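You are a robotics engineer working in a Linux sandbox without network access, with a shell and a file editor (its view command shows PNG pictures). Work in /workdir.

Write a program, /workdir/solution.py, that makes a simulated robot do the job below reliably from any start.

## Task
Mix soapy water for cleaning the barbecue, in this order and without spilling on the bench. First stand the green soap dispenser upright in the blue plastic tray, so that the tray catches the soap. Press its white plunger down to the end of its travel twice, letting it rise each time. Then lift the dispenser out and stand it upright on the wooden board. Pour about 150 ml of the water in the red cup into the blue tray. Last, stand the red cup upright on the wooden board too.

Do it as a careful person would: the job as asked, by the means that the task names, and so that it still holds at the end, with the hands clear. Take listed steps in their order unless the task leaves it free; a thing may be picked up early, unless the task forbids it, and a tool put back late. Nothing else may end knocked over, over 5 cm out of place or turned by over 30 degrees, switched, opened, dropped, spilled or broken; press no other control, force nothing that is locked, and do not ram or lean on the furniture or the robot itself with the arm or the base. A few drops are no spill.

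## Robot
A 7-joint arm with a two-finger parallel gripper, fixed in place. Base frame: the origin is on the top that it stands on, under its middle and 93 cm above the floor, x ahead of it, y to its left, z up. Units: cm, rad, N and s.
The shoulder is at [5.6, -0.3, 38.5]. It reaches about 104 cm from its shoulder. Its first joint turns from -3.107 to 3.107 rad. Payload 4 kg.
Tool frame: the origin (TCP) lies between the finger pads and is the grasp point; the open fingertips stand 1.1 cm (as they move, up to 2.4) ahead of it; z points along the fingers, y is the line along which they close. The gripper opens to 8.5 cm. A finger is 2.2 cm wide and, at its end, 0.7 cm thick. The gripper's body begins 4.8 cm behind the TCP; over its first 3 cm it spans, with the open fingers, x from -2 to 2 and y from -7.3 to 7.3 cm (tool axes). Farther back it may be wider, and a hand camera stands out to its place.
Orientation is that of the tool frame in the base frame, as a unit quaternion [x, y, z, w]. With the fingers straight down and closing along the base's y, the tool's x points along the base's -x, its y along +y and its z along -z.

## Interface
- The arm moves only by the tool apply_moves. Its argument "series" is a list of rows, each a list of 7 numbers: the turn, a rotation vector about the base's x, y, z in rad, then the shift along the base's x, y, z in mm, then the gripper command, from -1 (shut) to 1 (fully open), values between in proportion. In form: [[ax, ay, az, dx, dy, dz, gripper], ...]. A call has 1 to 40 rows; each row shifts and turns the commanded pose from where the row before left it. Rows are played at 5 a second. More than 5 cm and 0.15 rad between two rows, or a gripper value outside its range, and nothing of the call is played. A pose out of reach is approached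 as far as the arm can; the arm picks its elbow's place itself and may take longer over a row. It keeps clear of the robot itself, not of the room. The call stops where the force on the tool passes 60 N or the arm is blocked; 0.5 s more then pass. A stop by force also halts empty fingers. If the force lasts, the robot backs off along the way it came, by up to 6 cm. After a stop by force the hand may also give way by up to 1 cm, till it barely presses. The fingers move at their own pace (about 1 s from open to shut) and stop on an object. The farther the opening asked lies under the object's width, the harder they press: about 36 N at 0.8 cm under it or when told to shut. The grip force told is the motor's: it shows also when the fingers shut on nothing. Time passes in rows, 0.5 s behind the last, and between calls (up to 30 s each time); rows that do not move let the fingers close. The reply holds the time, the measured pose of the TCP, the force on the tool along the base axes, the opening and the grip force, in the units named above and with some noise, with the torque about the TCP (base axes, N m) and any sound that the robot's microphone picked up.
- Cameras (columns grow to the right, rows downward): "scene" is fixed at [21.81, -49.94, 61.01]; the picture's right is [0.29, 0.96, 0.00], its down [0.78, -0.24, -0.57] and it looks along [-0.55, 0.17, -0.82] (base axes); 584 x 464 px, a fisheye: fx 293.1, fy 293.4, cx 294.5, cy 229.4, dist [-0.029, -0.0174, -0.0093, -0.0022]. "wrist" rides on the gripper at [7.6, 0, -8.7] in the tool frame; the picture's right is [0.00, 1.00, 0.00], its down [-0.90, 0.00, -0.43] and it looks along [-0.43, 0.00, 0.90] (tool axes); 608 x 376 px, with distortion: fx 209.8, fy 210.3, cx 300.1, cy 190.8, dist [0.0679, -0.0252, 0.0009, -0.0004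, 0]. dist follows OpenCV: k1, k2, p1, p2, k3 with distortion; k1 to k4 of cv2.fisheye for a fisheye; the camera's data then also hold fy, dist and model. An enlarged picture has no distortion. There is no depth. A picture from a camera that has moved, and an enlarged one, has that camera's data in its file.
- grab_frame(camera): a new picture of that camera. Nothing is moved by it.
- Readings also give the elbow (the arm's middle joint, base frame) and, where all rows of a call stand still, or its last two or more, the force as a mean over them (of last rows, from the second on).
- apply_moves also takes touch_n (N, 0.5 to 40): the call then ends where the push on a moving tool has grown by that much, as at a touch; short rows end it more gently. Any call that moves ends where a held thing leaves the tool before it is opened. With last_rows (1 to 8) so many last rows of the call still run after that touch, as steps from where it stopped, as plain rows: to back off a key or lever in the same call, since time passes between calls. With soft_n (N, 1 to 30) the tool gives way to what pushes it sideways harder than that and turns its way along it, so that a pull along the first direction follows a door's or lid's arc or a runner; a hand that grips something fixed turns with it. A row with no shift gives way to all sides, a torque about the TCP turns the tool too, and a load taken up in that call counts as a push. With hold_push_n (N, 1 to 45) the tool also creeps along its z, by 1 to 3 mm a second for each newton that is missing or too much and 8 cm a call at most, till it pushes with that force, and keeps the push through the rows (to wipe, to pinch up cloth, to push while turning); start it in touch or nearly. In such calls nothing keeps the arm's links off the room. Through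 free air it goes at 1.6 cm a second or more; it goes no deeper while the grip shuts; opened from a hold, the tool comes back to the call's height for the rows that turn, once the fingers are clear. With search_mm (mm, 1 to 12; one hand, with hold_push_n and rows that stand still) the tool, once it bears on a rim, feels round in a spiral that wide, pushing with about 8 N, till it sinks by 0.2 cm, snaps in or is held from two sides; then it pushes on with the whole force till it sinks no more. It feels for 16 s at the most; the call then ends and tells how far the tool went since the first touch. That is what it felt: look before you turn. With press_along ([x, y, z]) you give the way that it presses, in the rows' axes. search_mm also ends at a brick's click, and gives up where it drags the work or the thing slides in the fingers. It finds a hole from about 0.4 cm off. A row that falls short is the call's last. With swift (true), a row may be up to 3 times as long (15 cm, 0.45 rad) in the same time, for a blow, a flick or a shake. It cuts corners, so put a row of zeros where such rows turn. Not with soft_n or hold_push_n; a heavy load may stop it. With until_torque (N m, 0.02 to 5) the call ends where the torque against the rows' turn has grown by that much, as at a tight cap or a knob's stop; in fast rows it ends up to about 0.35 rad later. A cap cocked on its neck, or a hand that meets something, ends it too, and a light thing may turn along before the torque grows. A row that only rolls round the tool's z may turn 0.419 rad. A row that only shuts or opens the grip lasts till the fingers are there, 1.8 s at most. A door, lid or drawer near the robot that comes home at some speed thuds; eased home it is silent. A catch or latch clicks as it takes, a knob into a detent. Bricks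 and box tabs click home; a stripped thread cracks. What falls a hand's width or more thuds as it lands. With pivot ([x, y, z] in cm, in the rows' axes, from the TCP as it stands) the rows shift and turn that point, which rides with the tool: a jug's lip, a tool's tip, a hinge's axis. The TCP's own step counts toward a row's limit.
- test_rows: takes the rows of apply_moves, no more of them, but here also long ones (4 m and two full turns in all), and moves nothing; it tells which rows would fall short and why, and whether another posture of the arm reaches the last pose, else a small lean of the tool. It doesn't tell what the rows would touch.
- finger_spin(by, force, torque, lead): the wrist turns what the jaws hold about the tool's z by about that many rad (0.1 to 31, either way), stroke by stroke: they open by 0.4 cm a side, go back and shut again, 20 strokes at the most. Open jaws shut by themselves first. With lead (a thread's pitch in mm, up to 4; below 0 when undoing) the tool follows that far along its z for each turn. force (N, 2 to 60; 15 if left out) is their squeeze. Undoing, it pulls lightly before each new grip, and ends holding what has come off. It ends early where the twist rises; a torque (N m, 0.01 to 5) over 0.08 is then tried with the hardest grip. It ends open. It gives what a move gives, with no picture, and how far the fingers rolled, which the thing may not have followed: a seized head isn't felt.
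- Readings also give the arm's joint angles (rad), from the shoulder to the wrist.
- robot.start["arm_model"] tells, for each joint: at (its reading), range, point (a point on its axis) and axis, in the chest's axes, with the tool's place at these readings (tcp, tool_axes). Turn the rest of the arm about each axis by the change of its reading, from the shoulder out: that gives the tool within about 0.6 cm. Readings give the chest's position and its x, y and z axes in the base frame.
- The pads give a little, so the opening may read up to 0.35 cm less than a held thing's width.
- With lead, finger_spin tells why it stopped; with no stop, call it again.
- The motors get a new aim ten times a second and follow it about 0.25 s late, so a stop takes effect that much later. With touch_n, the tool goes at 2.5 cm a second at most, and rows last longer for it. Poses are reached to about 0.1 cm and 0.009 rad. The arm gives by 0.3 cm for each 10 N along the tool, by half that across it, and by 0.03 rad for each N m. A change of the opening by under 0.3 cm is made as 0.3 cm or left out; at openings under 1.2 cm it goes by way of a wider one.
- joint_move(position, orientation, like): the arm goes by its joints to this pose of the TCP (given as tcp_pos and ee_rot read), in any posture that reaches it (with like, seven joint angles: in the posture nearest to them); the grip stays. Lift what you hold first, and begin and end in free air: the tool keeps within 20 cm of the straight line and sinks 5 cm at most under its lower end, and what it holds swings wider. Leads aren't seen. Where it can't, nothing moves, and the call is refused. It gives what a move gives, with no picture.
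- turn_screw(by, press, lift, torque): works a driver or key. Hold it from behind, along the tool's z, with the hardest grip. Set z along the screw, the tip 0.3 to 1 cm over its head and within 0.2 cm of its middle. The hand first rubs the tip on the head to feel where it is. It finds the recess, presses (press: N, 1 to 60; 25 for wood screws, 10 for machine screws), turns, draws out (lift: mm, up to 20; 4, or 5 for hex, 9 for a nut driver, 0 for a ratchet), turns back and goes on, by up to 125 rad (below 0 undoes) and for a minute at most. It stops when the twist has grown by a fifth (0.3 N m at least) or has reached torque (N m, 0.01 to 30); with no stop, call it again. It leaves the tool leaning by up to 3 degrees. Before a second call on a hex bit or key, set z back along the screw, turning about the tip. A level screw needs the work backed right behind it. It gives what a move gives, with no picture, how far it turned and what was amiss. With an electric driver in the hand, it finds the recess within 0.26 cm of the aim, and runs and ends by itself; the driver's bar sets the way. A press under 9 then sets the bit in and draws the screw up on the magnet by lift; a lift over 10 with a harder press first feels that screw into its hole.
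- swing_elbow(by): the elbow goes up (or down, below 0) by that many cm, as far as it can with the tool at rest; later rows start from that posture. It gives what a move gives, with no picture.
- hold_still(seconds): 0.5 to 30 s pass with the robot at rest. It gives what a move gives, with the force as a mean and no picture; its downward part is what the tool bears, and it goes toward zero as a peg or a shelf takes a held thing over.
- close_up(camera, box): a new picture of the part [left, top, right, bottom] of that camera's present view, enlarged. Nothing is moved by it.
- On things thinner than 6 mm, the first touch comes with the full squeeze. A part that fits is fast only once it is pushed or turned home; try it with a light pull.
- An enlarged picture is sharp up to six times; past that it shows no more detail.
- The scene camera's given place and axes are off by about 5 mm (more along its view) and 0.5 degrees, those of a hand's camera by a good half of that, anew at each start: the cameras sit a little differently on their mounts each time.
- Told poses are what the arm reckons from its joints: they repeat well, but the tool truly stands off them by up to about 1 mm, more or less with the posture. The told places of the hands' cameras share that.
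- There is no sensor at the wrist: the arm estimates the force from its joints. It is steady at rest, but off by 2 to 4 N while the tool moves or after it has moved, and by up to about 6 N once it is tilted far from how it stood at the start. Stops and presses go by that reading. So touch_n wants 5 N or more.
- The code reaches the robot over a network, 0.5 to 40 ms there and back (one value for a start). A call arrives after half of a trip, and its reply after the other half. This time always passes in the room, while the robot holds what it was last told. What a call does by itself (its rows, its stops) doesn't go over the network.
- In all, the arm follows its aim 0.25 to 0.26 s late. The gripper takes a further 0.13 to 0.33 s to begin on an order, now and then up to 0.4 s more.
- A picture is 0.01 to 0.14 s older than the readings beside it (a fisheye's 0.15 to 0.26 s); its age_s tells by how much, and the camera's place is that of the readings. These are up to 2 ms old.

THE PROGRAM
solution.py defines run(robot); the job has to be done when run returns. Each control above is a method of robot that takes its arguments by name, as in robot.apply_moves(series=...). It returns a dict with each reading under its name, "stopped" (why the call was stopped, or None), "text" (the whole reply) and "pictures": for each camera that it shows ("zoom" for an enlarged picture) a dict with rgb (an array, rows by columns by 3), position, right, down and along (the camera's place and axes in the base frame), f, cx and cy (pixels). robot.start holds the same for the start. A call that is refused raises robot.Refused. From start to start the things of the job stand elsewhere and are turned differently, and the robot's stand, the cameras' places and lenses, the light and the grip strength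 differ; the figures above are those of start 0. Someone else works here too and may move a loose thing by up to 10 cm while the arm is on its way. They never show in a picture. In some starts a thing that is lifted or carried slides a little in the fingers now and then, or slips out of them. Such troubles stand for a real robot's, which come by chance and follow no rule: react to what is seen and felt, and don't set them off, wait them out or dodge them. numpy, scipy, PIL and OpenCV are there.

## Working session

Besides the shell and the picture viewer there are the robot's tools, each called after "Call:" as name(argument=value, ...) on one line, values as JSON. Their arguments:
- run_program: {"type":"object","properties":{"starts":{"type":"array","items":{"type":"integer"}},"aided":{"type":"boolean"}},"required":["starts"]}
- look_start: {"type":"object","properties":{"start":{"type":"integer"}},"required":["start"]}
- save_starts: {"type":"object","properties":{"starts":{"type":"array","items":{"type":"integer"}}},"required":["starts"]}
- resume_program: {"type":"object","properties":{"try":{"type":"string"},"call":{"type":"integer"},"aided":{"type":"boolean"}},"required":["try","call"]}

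Start 0 reads:
clock: 0.0
tcp_pos: [29.86, -36.51, 36.12]
ee_rot: [0.0, 1.0, 0.0, 0.0]
wrist_force: [0.0, 0.0, 0.0]
moment: [0.0, 0.0, 0.0]
width: 8.53
grip_force: 0.2
joint angles: [-0.934, 0.342, 0.086, 1.588, -0.03, 1.213, -2.117]
elbow: [13.99, -11.69, 78.09]
chest position: [-0.0, 0.01, 38.48]
chest axes: [[1.0, 0.0, 0.0], [0.0, 1.0, 0.0], [0.0, 0.0, 1.0]]
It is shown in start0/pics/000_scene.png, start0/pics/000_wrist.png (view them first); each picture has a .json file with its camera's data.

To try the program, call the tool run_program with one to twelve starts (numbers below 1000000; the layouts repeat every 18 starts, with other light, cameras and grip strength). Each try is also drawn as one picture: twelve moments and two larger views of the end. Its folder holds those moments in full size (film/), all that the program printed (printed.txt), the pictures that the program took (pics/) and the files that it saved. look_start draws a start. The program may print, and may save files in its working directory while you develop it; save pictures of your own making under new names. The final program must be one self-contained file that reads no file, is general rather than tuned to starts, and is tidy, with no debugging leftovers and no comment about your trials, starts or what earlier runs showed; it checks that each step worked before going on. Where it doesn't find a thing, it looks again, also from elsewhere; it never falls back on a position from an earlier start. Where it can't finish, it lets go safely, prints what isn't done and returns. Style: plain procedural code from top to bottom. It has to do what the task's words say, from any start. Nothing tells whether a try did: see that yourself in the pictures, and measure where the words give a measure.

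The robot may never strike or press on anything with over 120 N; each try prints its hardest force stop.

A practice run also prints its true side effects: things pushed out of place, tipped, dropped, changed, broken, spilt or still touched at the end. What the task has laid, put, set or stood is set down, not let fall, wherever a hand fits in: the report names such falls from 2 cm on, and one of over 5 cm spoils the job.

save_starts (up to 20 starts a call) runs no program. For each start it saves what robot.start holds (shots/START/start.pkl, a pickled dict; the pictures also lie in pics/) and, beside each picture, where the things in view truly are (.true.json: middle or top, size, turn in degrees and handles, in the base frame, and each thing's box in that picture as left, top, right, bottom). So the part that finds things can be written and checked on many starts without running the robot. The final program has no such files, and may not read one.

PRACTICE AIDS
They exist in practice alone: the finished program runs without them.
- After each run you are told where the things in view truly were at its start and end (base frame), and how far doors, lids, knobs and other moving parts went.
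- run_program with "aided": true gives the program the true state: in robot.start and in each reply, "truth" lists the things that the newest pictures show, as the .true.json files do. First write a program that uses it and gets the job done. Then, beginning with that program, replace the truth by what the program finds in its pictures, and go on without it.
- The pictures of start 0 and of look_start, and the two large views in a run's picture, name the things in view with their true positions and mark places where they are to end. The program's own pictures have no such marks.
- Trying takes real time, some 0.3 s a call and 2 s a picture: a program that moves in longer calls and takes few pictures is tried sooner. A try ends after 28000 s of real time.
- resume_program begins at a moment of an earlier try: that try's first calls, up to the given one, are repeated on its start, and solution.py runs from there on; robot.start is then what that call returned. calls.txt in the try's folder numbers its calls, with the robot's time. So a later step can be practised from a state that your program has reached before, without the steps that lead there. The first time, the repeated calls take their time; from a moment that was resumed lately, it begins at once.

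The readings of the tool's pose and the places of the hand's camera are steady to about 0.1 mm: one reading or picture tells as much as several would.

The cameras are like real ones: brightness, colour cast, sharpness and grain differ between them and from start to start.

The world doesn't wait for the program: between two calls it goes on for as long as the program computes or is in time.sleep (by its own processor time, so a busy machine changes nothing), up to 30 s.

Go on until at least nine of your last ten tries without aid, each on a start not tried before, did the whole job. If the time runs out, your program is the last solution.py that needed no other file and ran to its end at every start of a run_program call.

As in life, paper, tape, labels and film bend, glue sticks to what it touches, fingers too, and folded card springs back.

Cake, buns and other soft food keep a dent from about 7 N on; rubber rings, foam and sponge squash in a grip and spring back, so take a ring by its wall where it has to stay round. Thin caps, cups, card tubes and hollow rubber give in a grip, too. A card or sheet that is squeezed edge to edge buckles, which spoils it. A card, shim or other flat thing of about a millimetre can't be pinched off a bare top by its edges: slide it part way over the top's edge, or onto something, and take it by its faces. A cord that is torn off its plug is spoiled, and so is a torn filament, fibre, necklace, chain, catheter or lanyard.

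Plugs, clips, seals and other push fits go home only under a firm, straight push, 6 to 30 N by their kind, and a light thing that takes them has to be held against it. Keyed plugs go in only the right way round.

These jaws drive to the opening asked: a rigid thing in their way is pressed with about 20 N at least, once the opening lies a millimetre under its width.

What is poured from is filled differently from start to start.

```bash
cd /workdir; ls -laR . | head -50; cat start0/pics/*.json; nproc; python3 -V
```

```text
.:
total 16
drwxr-xr-x  4 agent agent 4096 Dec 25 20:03 .
drwxr-xr-x 22 root  root  4096 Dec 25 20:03 ..
drwxr-xr-x  2 agent agent 4096 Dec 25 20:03 pics
drwxr-xr-x  3 agent agent 4096 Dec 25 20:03 start0

./pics:
total 8
drwxr-xr-x 2 agent agent 4096 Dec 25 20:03 .
drwxr-xr-x 4 agent agent 4096 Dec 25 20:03 ..

./start0:
total 12
drwxr-xr-x 3 agent agent 4096 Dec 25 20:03 .
drwxr-xr-x 4 agent agent 4096 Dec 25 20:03 ..
drwxr-xr-x 2 agent agent 4096 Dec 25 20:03 pics

./start0/pics:
total 804
drwxr-xr-x 2 agent agent   4096 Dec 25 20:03 .
drwxr-xr-x 3 agent agent   4096 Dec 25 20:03 ..
-rw-r--r-- 1 agent agent    272 Jan  1  1970 000_scene.json
-rw-r--r-- 1 agent agent 462785 Jan  1  1970 000_scene.png
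-rw-r--r-- 1 agent agent    270 Jan  1  1970 000_wrist.json
-rw-r--r-- 1 agent agent 341768 Jan  1  1970 000_wrist.png
{"position": [21.81, -49.94, 61.01], "right": [0.2913, 0.9566, 0.0], "down": [0.7835, -0.2386, -0.5737], "along": [-0.5489, 0.1671, -0.819], "f": 293.1, "cx": 294.5, "cy": 229.4, "fy": 293.4, "dist": [-0.029, -0.0174, -0.0093, -0.0022], "model": "fisheye", "age_s": 0.204}{"position": [22.15, -36.51, 44.75], "right": [-0.0003, 1.0, -0.0001], "down": [0.9031, 0.0003, 0.4295], "along": [0.4295, 0.0, -0.9031], "f": 209.8, "cx": 300.1, "cy": 190.8, "fy": 210.3, "dist": [0.0679, -0.0252, 0.0009, -0.0004, 0], "model": "radial", "age_s": 0.021}2
Python 3.13.15
```

View /workdir/start0/pics/000_scene.png

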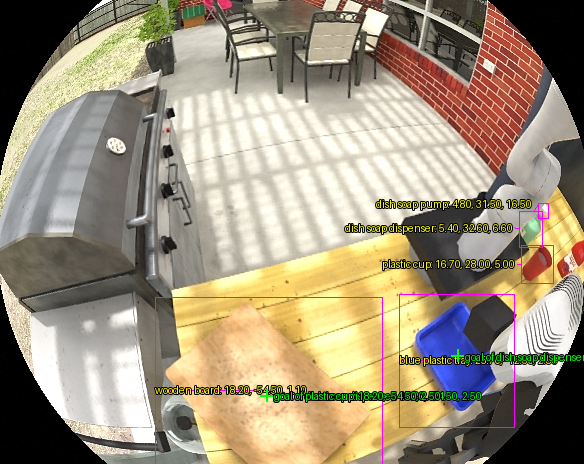

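View /workdir/start0/pics/000_wrist.png

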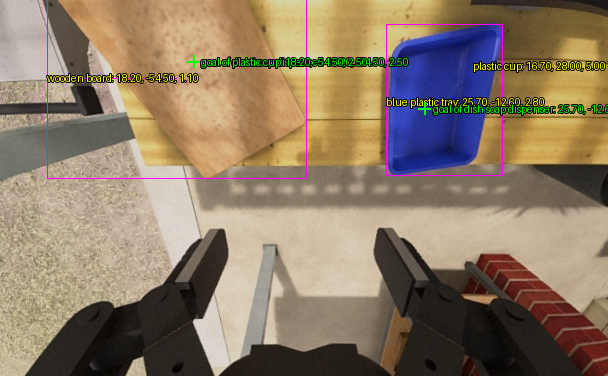

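Call:
save_starts(starts=[0,1,2,3,4,5,6,7,8,9,10,11,12,13,14,15,16,17])

```text
shots/0: start.pkl, pics/000_scene.true.json, pics/000_wrist.true.json
shots/1: start.pkl, pics/000_scene.true.json, pics/000_wrist.true.json
shots/2: start.pkl, pics/000_scene.true.json, pics/000_wrist.true.json
shots/3: start.pkl, pics/000_scene.true.json, pics/000_wrist.true.json
shots/4: start.pkl, pics/000_scene.true.json, pics/000_wrist.true.json
shots/5: start.pkl, pics/000_scene.true.json, pics/000_wrist.true.json
shots/6: start.pkl, pics/000_scene.true.json, pics/000_wrist.true.json
shots/7: start.pkl, pics/000_scene.true.json, pics/000_wrist.true.json
shots/8: start.pkl, pics/000_scene.true.json, pics/000_wrist.true.json
shots/9: start.pkl, pics/000_scene.true.json, pics/000_wrist.true.json
shots/10: start.pkl, pics/000_scene.true.json, pics/000_wrist.true.json
shots/11: start.pkl, pics/000_scene.true.json, pics/000_wrist.true.json
shots/12: start.pkl, pics/000_scene.true.json, pics/000_wrist.true.json
shots/13: start.pkl, pics/000_scene.true.json, pics/000_wrist.true.json
shots/14: start.pkl, pics/000_scene.true.json, pics/000_wrist.true.json
shots/15: start.pkl, pics/000_scene.true.json, pics/000_wrist.true.json
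shots/16: start.pkl, pics/000_scene.true.json, pics/000_wrist.true.json
shots/17: start.pkl, pics/000_scene.true.json, pics/000_wrist.true.json
```

Call:
look_start(start=1)

```text
clock: 0.0
tcp_pos: [-0.24, 37.62, 42.27]
ee_rot: [0.0, 1.0, 0.0, 0.0]
wrist_force: [0.0, 0.0, 0.0]
moment: [0.0, 0.0, 0.0]
width: 8.52
grip_force: 0.1
joint angles: [1.691, 0.178, -0.047, 1.607, 0.009, 1.356, 1.401]
elbow: [5.59, 7.41, 79.9]
chest position: [0.0, 0.01, 38.48]
chest axes: [[1.0, 0.0, 0.0], [0.0, 1.0, 0.0], [0.0, 0.0, 1.0]]
pictures: runs/002_start1/pics/000_scene.png, runs/002_start1/pics/000_wrist.png
```

```bash
cd /workdir; ls shots/0 shots/0/pics; cat shots/0/pics/*.true.json; python3 -c "
import pickle
s=pickle.load(open('shots/0/start.pkl','rb'))
for k,v in s.items():
    if k=='pictures':
        for c,p in v.items(): print(c,{a:(b if a!='rgb' else b.shape) for a,b in p.items()})
    else: print(k,v)
"
```

```text
shots/0:
pics
start.pkl

shots/0/pics:
000_scene.json
000_scene.png
000_scene.true.json
000_wrist.json
000_wrist.png
000_wrist.true.json
{"time_s": 0.0, "things": [{"name": "dish soap dispenser", "centre": [5.4, 32.6, 6.6], "size": [7.6, 7.6, 13.2], "yaw": -31.0, "tilt": 0, "foot_top_z": [0.0, 13.2], "box": [519, 211, 542, 247]}, {"name": "blue plastic tray", "centre": [25.7, -12.6, 2.8], "size": [21.0, 15.0, 5.5], "yaw": -171.0, "tilt": 0, "foot_top_z": [0.0, 5.5], "box": [399, 294, 514, 427]}, {"name": "dish soap pump", "centre": [4.8, 31.5, 16.5], "handles": [[5.4, 32.6, 17.6]], "moves": "slides", "axis": [0.0, 0.0, -1.0], "now": -0.0, "shut_open": [0.0, 1.3], "box": [538, 203, 548, 218]}, {"name": "wooden board", "centre": [18.2, -54.5, 1.1], "size": [36.0, 25.0, 2.2], "yaw": -151.0, "tilt": 0, "foot_top_z": [0.0, 2.2], "box": [155, 297, 382, 486]}, {"name":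 "plastic cup", "centre": [16.7, 28.0, 5.0], "size": [7.4, 7.2, 10.0], "yaw": 10.0, "tilt": 0, "foot_top_z": [0.0, 10.0], "box": [521, 245, 553, 283]}]}{"time_s": 0.0, "things": [{"name": "dish soap dispenser", "centre": [5.4, 32.6, 6.6], "size": [7.6, 7.6, 13.2], "yaw": -31.0, "tilt": 0, "foot_top_z": [0.0, 13.2]}, {"name": "blue plastic tray", "centre": [25.7, -12.6, 2.8], "size": [21.0, 15.0, 5.5], "yaw": -171.0, "tilt": 0, "foot_top_z": [0.0, 5.5], "box": [386, 24, 502, 175]}, {"name": "dish soap pump", "centre": [4.8, 31.5, 16.5], "handles": [[5.4, 32.6, 17.6]], "moves": "slides", "axis": [0.0, 0.0, -1.0], "now": -0.0, "shut_open": [0.0, 1.3]}, {"name": "wooden board", "centre": [18.2, -54.5, 1.1], "size": [36.0, 25.0, 2.2], "yaw": -151.0, "tilt": 0, "foot_top_z": [0.0, 2.2], "box": [47, -27, 306, 178]}, {"name": "plastic cup", "centre": [16.7, 28.0, 5.0], "size": [7.4, 7.2, 10.0], "yaw": 10.0, "tilt": 0, "foot_top_z": [0.0, 10.0], "box": [626, 61, 631, 75]}]}stopped None
text clock: 0.0
tcp_pos: [29.86, -36.51, 36.12]
ee_rot: [0.0, 1.0, 0.0, 0.0]
wrist_force: [0.0, 0.0, 0.0]
moment: [0.0, 0.0, 0.0]
width: 8.53
grip_force: 0.2
joint angles: [-0.934, 0.342, 0.086, 1.588, -0.03, 1.213, -2.117]
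elbow: [13.99, -11.69, 78.09]
chest position: [-0.0, 0.01, 38.48]
chest axes: [[1.0, 0.0, 0.0], [0.0, 1.0, 0.0], [0.0, 0.0, 1.0]]
clock 0.0
tcp_pos [29.86, -36.51, 36.12]
ee_rot [0.0, 1.0, 0.0, 0.0]
wrist_force [0.0, 0.0, 0.0]
moment [0.0, 0.0, 0.0]
width 8.53
grip_force 0.2
joint angles [-0.934, 0.342, 0.086, 1.588, -0.03, 1.213, -2.117]
elbow [13.99, -11.69, 78.09]
chest position [-0.0, 0.01, 38.48]
chest axes [[1.0, 0.0, 0.0], [0.0, 1.0, 0.0], [0.0, 0.0, 1.0]]
scene {'position': array([ 21.81, -49.94,  61.01]), 'right': array([0.2913, 0.9566, 0.    ]), 'down': array([ 0.7835, -0.2386, -0.5737]), 'along': array([-0.5489,  0.1671, -0.819 ]), 'f': 293.1, 'cx': 294.5, 'cy': 229.4, 'fy': 293.4, 'dist': array([-0.029 , -0.0174, -0.0093, -0.0022]), 'model': 'fisheye', 'age_s': 0.204, 'rgb': (464, 584, 3)}
wrist {'position': array([ 22.15, -36.51,  44.75]), 'right': array([-3.e-04,  1.e+00, -1.e-04]), 'down': array([9.031e-01, 3.000e-04, 4.295e-01]), 'along': array([ 0.4295,  0.    , -0.9031]), 'f': 209.8, 'cx': 300.1, 'cy': 190.8, 'fy': 210.3, 'dist': array([ 0.0679, -0.0252,  0.0009, -0.0004,  0.    ]), 'model': 'radial', 'age_s': 0.021, 'rgb': (376, 608, 3)}
arm_model {'at': [-0.93358, 0.34208, 0.08535, 1.58755, -0.03037, 1.21335, -2.11743], 'range': [[-3.05433, 3.05433], [-2.19911, 2.19911], [-3.05433, 3.05433], [0.03491, 2.53073], [-3.05433, 3.05433], [-2.04204, 2.04204], [-3.05433, 3.05433]], 'point': [[6.0, 0.0, -12.83], [5.57, -0.32, 0.0], [9.25, -6.37, 19.82], [13.99, -11.71, 39.62], [24.68, -28.05, 32.31], [29.85, -36.53, 28.6], [29.86, -36.52, 11.86]], 'axis': [[0.0, 0.0, 1.0], [0.8037, 0.595, 0.0], [-0.1996, 0.2696, -0.9421], [0.8486, 0.5283, -0.0286], [-0.4865, 0.8005, 0.35], [0.8545, 0.5194, -0.0002], [0.0003, -0.0001, 1.0]], 'slides': [False, False, False, False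, False, False, False], 'tcp': [29.85, -36.51, -2.35], 'tool_axes': [[-1.0, 0.0005, 0.0003], [0.0005, 1.0, 0.0001], [-0.0003, 0.0001, -1.0]]}
```

View /workdir/runs/002_start1/pics/000_scene.png

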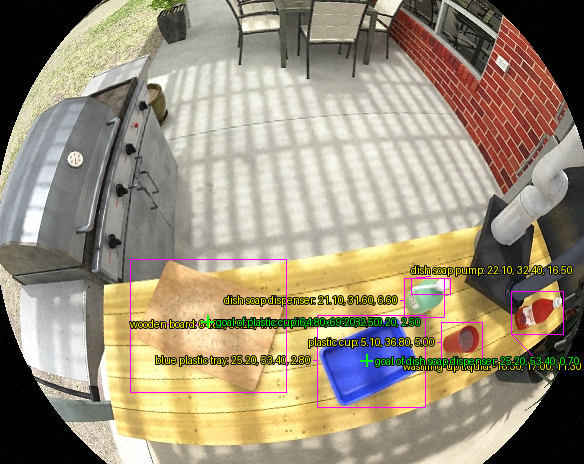

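View /workdir/runs/002_start1/pics/000_wrist.png

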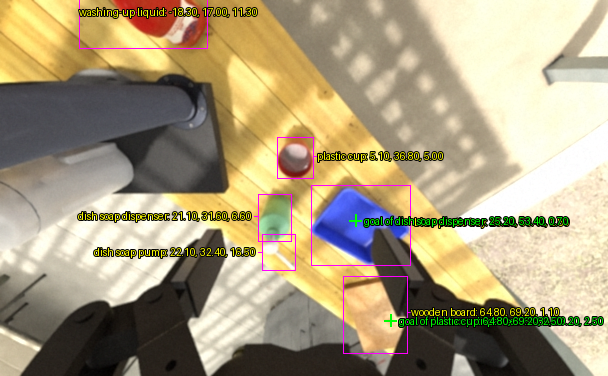

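```bash
cd /workdir; cat > ov.py <<'E'
import pickle,json,numpy as np,cv2
for cam in ['scene','wrist']:
    ims=[]
    for i in range(18):
        s=pickle.load(open(f'shots/{i}/start.pkl','rb'))
        im=s['pictures'][cam]['rgb'][:,:,::-1].copy()
        cv2.putText(im,str(i),(5,25),0,1,(0,255,255),2)
        ims.append(im)
    for k in range(2):
        cv2.imwrite(f'pics/ov_{cam}{k}.png',np.vstack([np.hstack(ims[k*9+r*3:k*9+r*3+3]) for r in range(3)]))
for i in range(18):
    s=pickle.load(open(f'shots/{i}/start.pkl','rb'))
    print(i,s['tcp_pos'],s['ee_rot'],s['joint angles'],'cam',s['pictures']['scene']['position'],s['pictures']['scene']['along'])
    th={}
    for c in ['scene','wrist']:
        for t in json.load(open(f'shots/{i}/pics/000_{c}.true.json'))['things']: th[t['name']]=t
    for n,t in sorted(th.items()):
        print('    ',n,t['centre'],t.get('size'),t.get('yaw'),t.get('handles',''),t.get('shut_open',''), 'r=%.1f'%np.hypot(t['centre'][0]-5.6,t['centre'][1]))
E
python3 ov.py
```

```text
0 [29.86, -36.51, 36.12] [0.0, 1.0, 0.0, 0.0] [-0.934, 0.342, 0.086, 1.588, -0.03, 1.213, -2.117] cam [ 21.81 -49.94  61.01] [-0.5489  0.1671 -0.819 ]
     blue plastic tray [25.7, -12.6, 2.8] [21.0, 15.0, 5.5] -171.0   r=23.7
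     dish soap dispenser [5.4, 32.6, 6.6] [7.6, 7.6, 13.2] -31.0   r=32.6
     dish soap pump [4.8, 31.5, 16.5] None None [[5.4, 32.6, 17.6]] [0.0, 1.3] r=31.5
     plastic cup [16.7, 28.0, 5.0] [7.4, 7.2, 10.0] 10.0   r=30.1
     wooden board [18.2, -54.5, 1.1] [36.0, 25.0, 2.2] -151.0   r=55.9
1 [-0.24, 37.62, 42.27] [0.0, 1.0, 0.0, 0.0] [1.691, 0.178, -0.047, 1.607, 0.009, 1.356, 1.401] cam [40.09 64.87 76.99] [ 0.2622 -0.3674 -0.8924]
     blue plastic tray [25.2, 53.4, 2.8] [21.0, 15.0, 5.5] -124.0   r=56.9
     dish soap dispenser [21.1, 31.6, 6.6] [7.6, 7.6, 13.2] 127.0   r=35.2
     dish soap pump [22.1, 32.4, 16.5] None None [[21.1, 31.6, 17.6]] [0.0, 1.3] r=36.4
     plastic cup [5.1, 36.8, 5.0] [7.4, 7.2, 10.0] 118.0   r=36.8
     washing-up liquid [-18.3, 17.0, 11.3] [7.8, 5.0, 22.5] 135.0   r=29.3
     wooden board [64.8, 69.2, 1.1] [36.0, 25.0, 2.2] 18.0   r=91.1
2 [3.84, -44.18, 41.68] [0.0, 1.0, 0.0, 0.0] [-1.576, 0.321, 0.066, 1.435, -0.021, 1.388, -1.499] cam [ 39.95 -64.79  77.02] [-0.1197  0.5832 -0.8034]
     blue plastic tray [49.1, -39.0, 2.8] [21.0, 15.0, 5.5] 62.0   r=58.4
     dish soap dispenser [28.8, -34.6, 6.6] [7.6, 7.6, 13.2] -128.0   r=41.7
     dish soap pump [27.8, -33.8, 16.5] None None [[28.8, -34.6, 17.6]] [0.0, 1.3] r=40.4
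     plastic cup [27.2, -13.0, 5.0] [7.4, 7.2, 10.0] 14.0   r=25.2
     wooden board [72.8, -65.4, 1.1] [36.0, 25.0, 2.2] -51.0   r=93.8
3 [29.66, 37.9, 33.76] [-0.001, 1.0, 0.001, 0.001] [0.937, 0.391, -0.103, 1.599, 0.044, 1.152, 2.093] cam [ 39.79 -64.84  61.06] [-0.5756  0.4631 -0.674 ]
     blue plastic tray [58.2, 8.8, 2.8] [21.0, 15.0, 5.5] -153.0   r=53.3
     dish soap dispenser [32.7, 12.1, 6.6] [7.6, 7.6, 13.2] 105.0   r=29.7
     dish soap pump [33.9, 12.4, 16.5] None None [[32.7, 12.1, 17.6]] [0.0, 1.3] r=30.9
     plastic cup [15.0, 31.7, 5.0] [7.4, 7.2, 10.0] -56.0   r=33.1
     washing-up liquid [5.0, 32.3, 11.3] [7.8, 5.0, 22.5] 90.0   r=32.3
     wooden board [102.3, 8.3, 1.1] [36.0, 25.0, 2.2] -78.0   r=97.1
4 [48.12, 25.29, 40.13] [0.0, 1.0, 0.0, 0.0] [0.332, 0.471, -0.344, 1.288, 0.155, 1.408, 2.477] cam [39.89 50.03 76.97] [-0.3187  0.074  -0.945 ]
     blue plastic tray [28.1, 53.3, 2.8] [21.0, 15.0, 5.5] -38.0   r=57.9
     dish soap dispenser [24.2, 18.8, 6.6] [7.6, 7.6, 13.2] -44.0   r=26.4
     dish soap pump [23.3, 17.9, 16.5] None None [[24.2, 18.8, 17.6]] [0.0, 1.3] r=25.2
     plastic cup [20.0, 40.0, 5.0] [7.4, 7.2, 10.0] -8.0   r=42.5
     wooden board [57.6, 72.7, 1.1] [36.0, 25.0, 2.2] -88.0   r=89.4
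5 [-1.17, 49.03, 33.73] [0.0, 1.0, 0.0, 0.0] [1.665, 0.499, -0.077, 1.424, 0.038, 1.22, 1.396] cam [ 5.15 64.7  61.18] [ 0.4175 -0.848  -0.3264]
     blue plastic tray [25.5, 46.9, 2.8] [21.0, 15.0, 5.5] 128.0   r=50.9
     dish soap dispenser [46.4, 30.5, 6.6] [7.6, 7.6, 13.2] -164.0   r=50.9
     dish soap pump [46.0, 31.7, 16.5] None None [[46.4, 30.5, 17.6]] [0.0, 1.3] r=51.4
     plastic cup [4.9, 45.9, 5.0] [7.4, 7.2, 10.0] 33.0   r=45.9
     wooden board [54.4, 69.1, 1.1] [36.0, 25.0, 2.2] 94.0   r=84.6
6 [18.9, -40.07, 37.23] [-0.001, 1.0, 0.0, 0.0] [-1.203, 0.298, 0.08, 1.614, -0.024, 1.229, -1.854] cam [  5.01 -65.02  60.95] [ 0.034  -0.0442 -0.9984]
     blue plastic tray [8.9, -42.6, 2.8] [21.0, 15.0, 5.5] 11.0   r=42.7
     dish soap dispenser [5.7, -24.3, 6.6] [7.6, 7.6, 13.2] -68.0   r=24.3
     dish soap pump [4.6, -24.8, 16.5] None None [[5.7, -24.3, 17.6]] [0.0, 1.3] r=24.8
     plastic cup [33.7, 1.1, 5.0] [7.4, 7.2, 10.0] -74.0   r=28.1
     wooden board [11.0, -84.4, 1.1] [36.0, 25.0, 2.2] -150.0   r=84.6
7 [17.89, 33.12, 46.53] [-0.001, 1.0, -0.001, 0.001] [1.225, 0.093, 0.0, 1.571, 0.002, 1.48, 1.918] cam [ 39.87 -64.92  60.98] [-0.353   0.2336 -0.906 ]
     blue plastic tray [28.1, 13.7, 2.8] [21.0, 15.0, 5.5] 132.0   r=26.3
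     dish soap dispenser [1.9, 49.2, 6.6] [7.6, 7.6, 13.2] 119.0   r=49.3
     dish soap pump [3.0, 49.8, 16.5] None None [[1.9, 49.2, 17.6]] [0.0, 1.3] r=49.9
     plastic cup [21.1, 44.0, 5.0] [7.4, 7.2, 10.0] -91.0   r=46.7
     wooden board [17.3, -35.9, 1.1] [36.0, 25.0, 2.2] 167.0   r=37.8
8 [48.5, 2.83, 38.18] [-0.001, 1.0, 0.001, 0.001] [-0.726, 0.784, -1.543, 1.546, 0.782, 1.566, 2.335] cam [22.19 49.72 61.21] [ 0.5423 -0.7911 -0.283 ]
     blue plastic tray [45.9, 25.1, 2.8] [21.0, 15.0, 5.5] 134.0   r=47.5
     dish soap dispenser [26.9, 21.1, 6.6] [7.6, 7.6, 13.2] 90.0   r=30.0
     dish soap pump [28.1, 21.1, 16.5] None None [[26.9, 21.1, 17.6]] [0.0, 1.3] r=30.8
     plastic cup [23.9, 32.3, 5.0] [7.4, 7.2, 10.0] -36.0   r=37.1
     wooden board [84.1, 22.6, 1.1] [36.0, 25.0, 2.2] 34.0   r=81.7
9 [44.89, 10.02, 33.7] [-0.001, 1.0, 0.0, 0.0] [-0.494, 0.518, -1.11, 1.721, 0.492, 1.215, 2.4] cam [21.82 64.82 61.06] [-0.5139 -0.5162 -0.6852]
     blue plastic tray [28.0, 19.1, 2.8] [21.0, 15.0, 5.5] -100.0   r=29.4
     dish soap dispenser [0.6, 33.3, 6.6] [7.6, 7.6, 13.2] 52.0   r=33.7
     dish soap pump [1.6, 32.5, 16.5] None None [[0.6, 33.3, 17.6]] [0.0, 1.3] r=32.7
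     plastic cup [14.9, 49.5, 5.0] [7.4, 7.2, 10.0] 111.0   r=50.4
     wooden board [21.2, -37.8, 1.1] [36.0, 25.0, 2.2] 70.0   r=40.9
10 [44.37, 31.37, 36.64] [0.0, 1.0, 0.0, 0.001] [0.581, 0.483, -0.166, 1.358, 0.08, 1.306, 2.393] cam [ 39.85 -64.68  61.31] [-0.4275  0.9038  0.0195]
     blue plastic tray [49.1, 24.6, 2.8] [21.0, 15.0, 5.5] 89.0   r=50.0
     dish soap dispenser [47.9, 0.1, 6.6] [7.6, 7.6, 13.2] 166.0   r=42.3
     dish soap pump [48.2, 1.3, 16.5] None None [[47.9, 0.1, 17.6]] [0.0, 1.3] r=42.6
     plastic cup [32.8, 29.9, 5.0] [7.4, 7.2, 10.0] -69.0   r=40.4
     wooden board [82.8, 11.6, 1.1] [36.0, 25.0, 2.2] 140.0   r=78.1
11 [27.02, -37.18, 44.6] [0.0, 1.0, 0.001, 0.0] [-1.007, 0.276, 0.072, 1.405, -0.019, 1.464, -2.063] cam [ 5.22 49.98 77.02] [ 0.621  -0.0433 -0.7826]
     blue plastic tray [52.3, -19.0, 2.8] [21.0, 15.0, 5.5] 168.0   r=50.4
     dish soap dispenser [23.1, -19.7, 6.6] [7.6, 7.6, 13.2] 83.0   r=26.4
     dish soap pump [24.3, -19.9, 16.5] None None [[23.1, -19.7, 17.6]] [0.0, 1.3] r=27.3
     plastic cup [37.2, 6.4, 5.0] [7.4, 7.2, 10.0] 88.0   r=32.2
     wooden board [73.5, -58.2, 1.1] [36.0, 25.0, 2.2] -108.0   r=89.4
12 [47.32, 22.63, 35.69] [0.0, 1.0, 0.0, 0.0] [0.145, 0.487, -0.557, 1.461, 0.262, 1.269, 2.416] cam [ 21.88 -64.76  77.06] [-0.3256  0.6515 -0.6853]
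     blue plastic tray [68.8, 10.6, 2.8] [21.0, 15.0, 5.5] -91.0   r=64.1
     dish soap dispenser [98.8, 14.6, 6.6] [7.6, 7.6, 13.2] 11.0   r=94.3
     dish soap pump [99.0, 13.4, 16.5] None None [[98.8, 14.6, 17.6]] [0.0, 1.3] r=94.4
     plastic cup [104.2, -9.8, 5.0] [7.4, 7.2, 10.0] -20.0   r=99.1
     wooden board [34.0, -3.0, 1.1] [36.0, 25.0, 2.2] 56.0   r=28.6
13 [40.66, 20.1, 45.06] [0.001, 1.0, 0.0, 0.001] [0.016, 0.276, -0.682, 1.457, 0.175, 1.47, 2.442] cam [ 5.33 64.96 61.2 ] [ 0.9486 -0.1025 -0.2994]
     blue plastic tray [76.9, 3.9, 2.8] [21.0, 15.0, 5.5] 127.0   r=71.4
     dish soap dispenser [95.8, 15.3, 6.6] [7.6, 7.6, 13.2] 31.0   r=91.5
     dish soap pump [96.4, 14.2, 16.5] None None [[95.8, 15.3, 17.6]] [0.0, 1.3] r=91.9
     plastic cup [99.4, -7.2, 5.0] [7.4, 7.2, 10.0] 27.0   r=94.1
     wooden board [31.0, -1.1, 1.1] [36.0, 25.0, 2.2] 108.0   r=25.4
14 [22.94, 39.85, 35.88] [0.0, 1.0, 0.0, 0.0] [1.091, 0.342, -0.105, 1.599, 0.038, 1.203, 1.939] cam [ 39.74 -49.79  61.18] [-0.7362  0.5812 -0.3467]
     blue plastic tray [28.9, 13.7, 2.8] [21.0, 15.0, 5.5] -175.0   r=27.0
     dish soap dispenser [20.2, 34.2, 6.6] [7.6, 7.6, 13.2] -167.0   r=37.2
     dish soap pump [19.9, 35.4, 16.5] None None [[20.2, 34.2, 17.6]] [0.0, 1.3] r=38.2
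     plastic cup [18.5, 45.7, 5.0] [7.4, 7.2, 10.0] 62.0   r=47.5
     washing-up liquid [25.0, 65.2, 11.3] [7.8, 5.0, 22.5] 0.0   r=68.0
     wooden board [3.2, -36.3, 1.1] [36.0, 25.0, 2.2] 111.0   r=36.4
15 [45.54, 6.32, 35.92] [0.0, 1.0, 0.0, 0.0] [-0.386, 0.354, -0.735, 1.684, 0.251, 1.201, 2.731] cam [22.24 64.74 60.8 ] [ 0.3961 -0.4221 -0.8154]
     blue plastic tray [35.0, 43.9, 2.8] [21.0, 15.0, 5.5] -141.0   r=52.8
     dish soap dispenser [58.3, 44.3, 6.6] [7.6, 7.6, 13.2] 2.0   r=68.8
     dish soap pump [58.4, 43.1, 16.5] None None [[58.3, 44.3, 17.6]] [0.0, 1.3] r=68.2
     plastic cup [63.5, 55.7, 5.0] [7.4, 7.2, 10.0] 73.0   r=80.3
     wooden board [35.5, 7.9, 1.1] [36.0, 25.0, 2.2] -139.0   r=30.9
16 [37.12, -27.22, 46.71] [0.0, 1.0, 0.0, 0.0] [-0.422, 0.241, 0.4, 1.398, -0.094, 1.52, -2.325] cam [ 22.   -64.92  60.96] [-0.0139  0.2407 -0.9705]
     blue plastic tray [49.8, -41.8, 2.8] [21.0, 15.0, 5.5] 126.0   r=60.8
     dish soap dispenser [46.2, -18.0, 6.6] [7.6, 7.6, 13.2] -17.0   r=44.4
     dish soap pump [45.8, -19.2, 16.5] None None [[46.2, -18.0, 17.6]] [0.0, 1.3] r=44.5
     plastic cup [25.7, -21.3, 5.0] [7.4, 7.2, 10.0] -45.0   r=29.3
     wooden board [76.9, -69.3, 1.1] [36.0, 25.0, 2.2] 161.0   r=99.4
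17 [40.78, -35.91, 33.72] [0.0, 1.0, 0.0, 0.0] [-0.099, 0.913, 1.529, 1.44, -0.913, 1.616, -1.6] cam [  5.14 -49.68  77.25] [ 0.4017  0.9033 -0.1507]
     blue plastic tray [55.3, 10.4, 2.8] [21.0, 15.0, 5.5] -179.0   r=50.8
     dish soap dispenser [90.1, 2.2, 6.6] [7.6, 7.6, 13.2] 119.0   r=84.5
     dish soap pump [91.2, 2.8, 16.5] None None [[90.1, 2.2, 17.6]] [0.0, 1.3] r=85.6
     plastic cup [95.5, -13.7, 5.0] [7.4, 7.2, 10.0] 130.0   r=90.9
     wooden board [27.8, -10.5, 1.1] [36.0, 25.0, 2.2] -80.0   r=24.6
```

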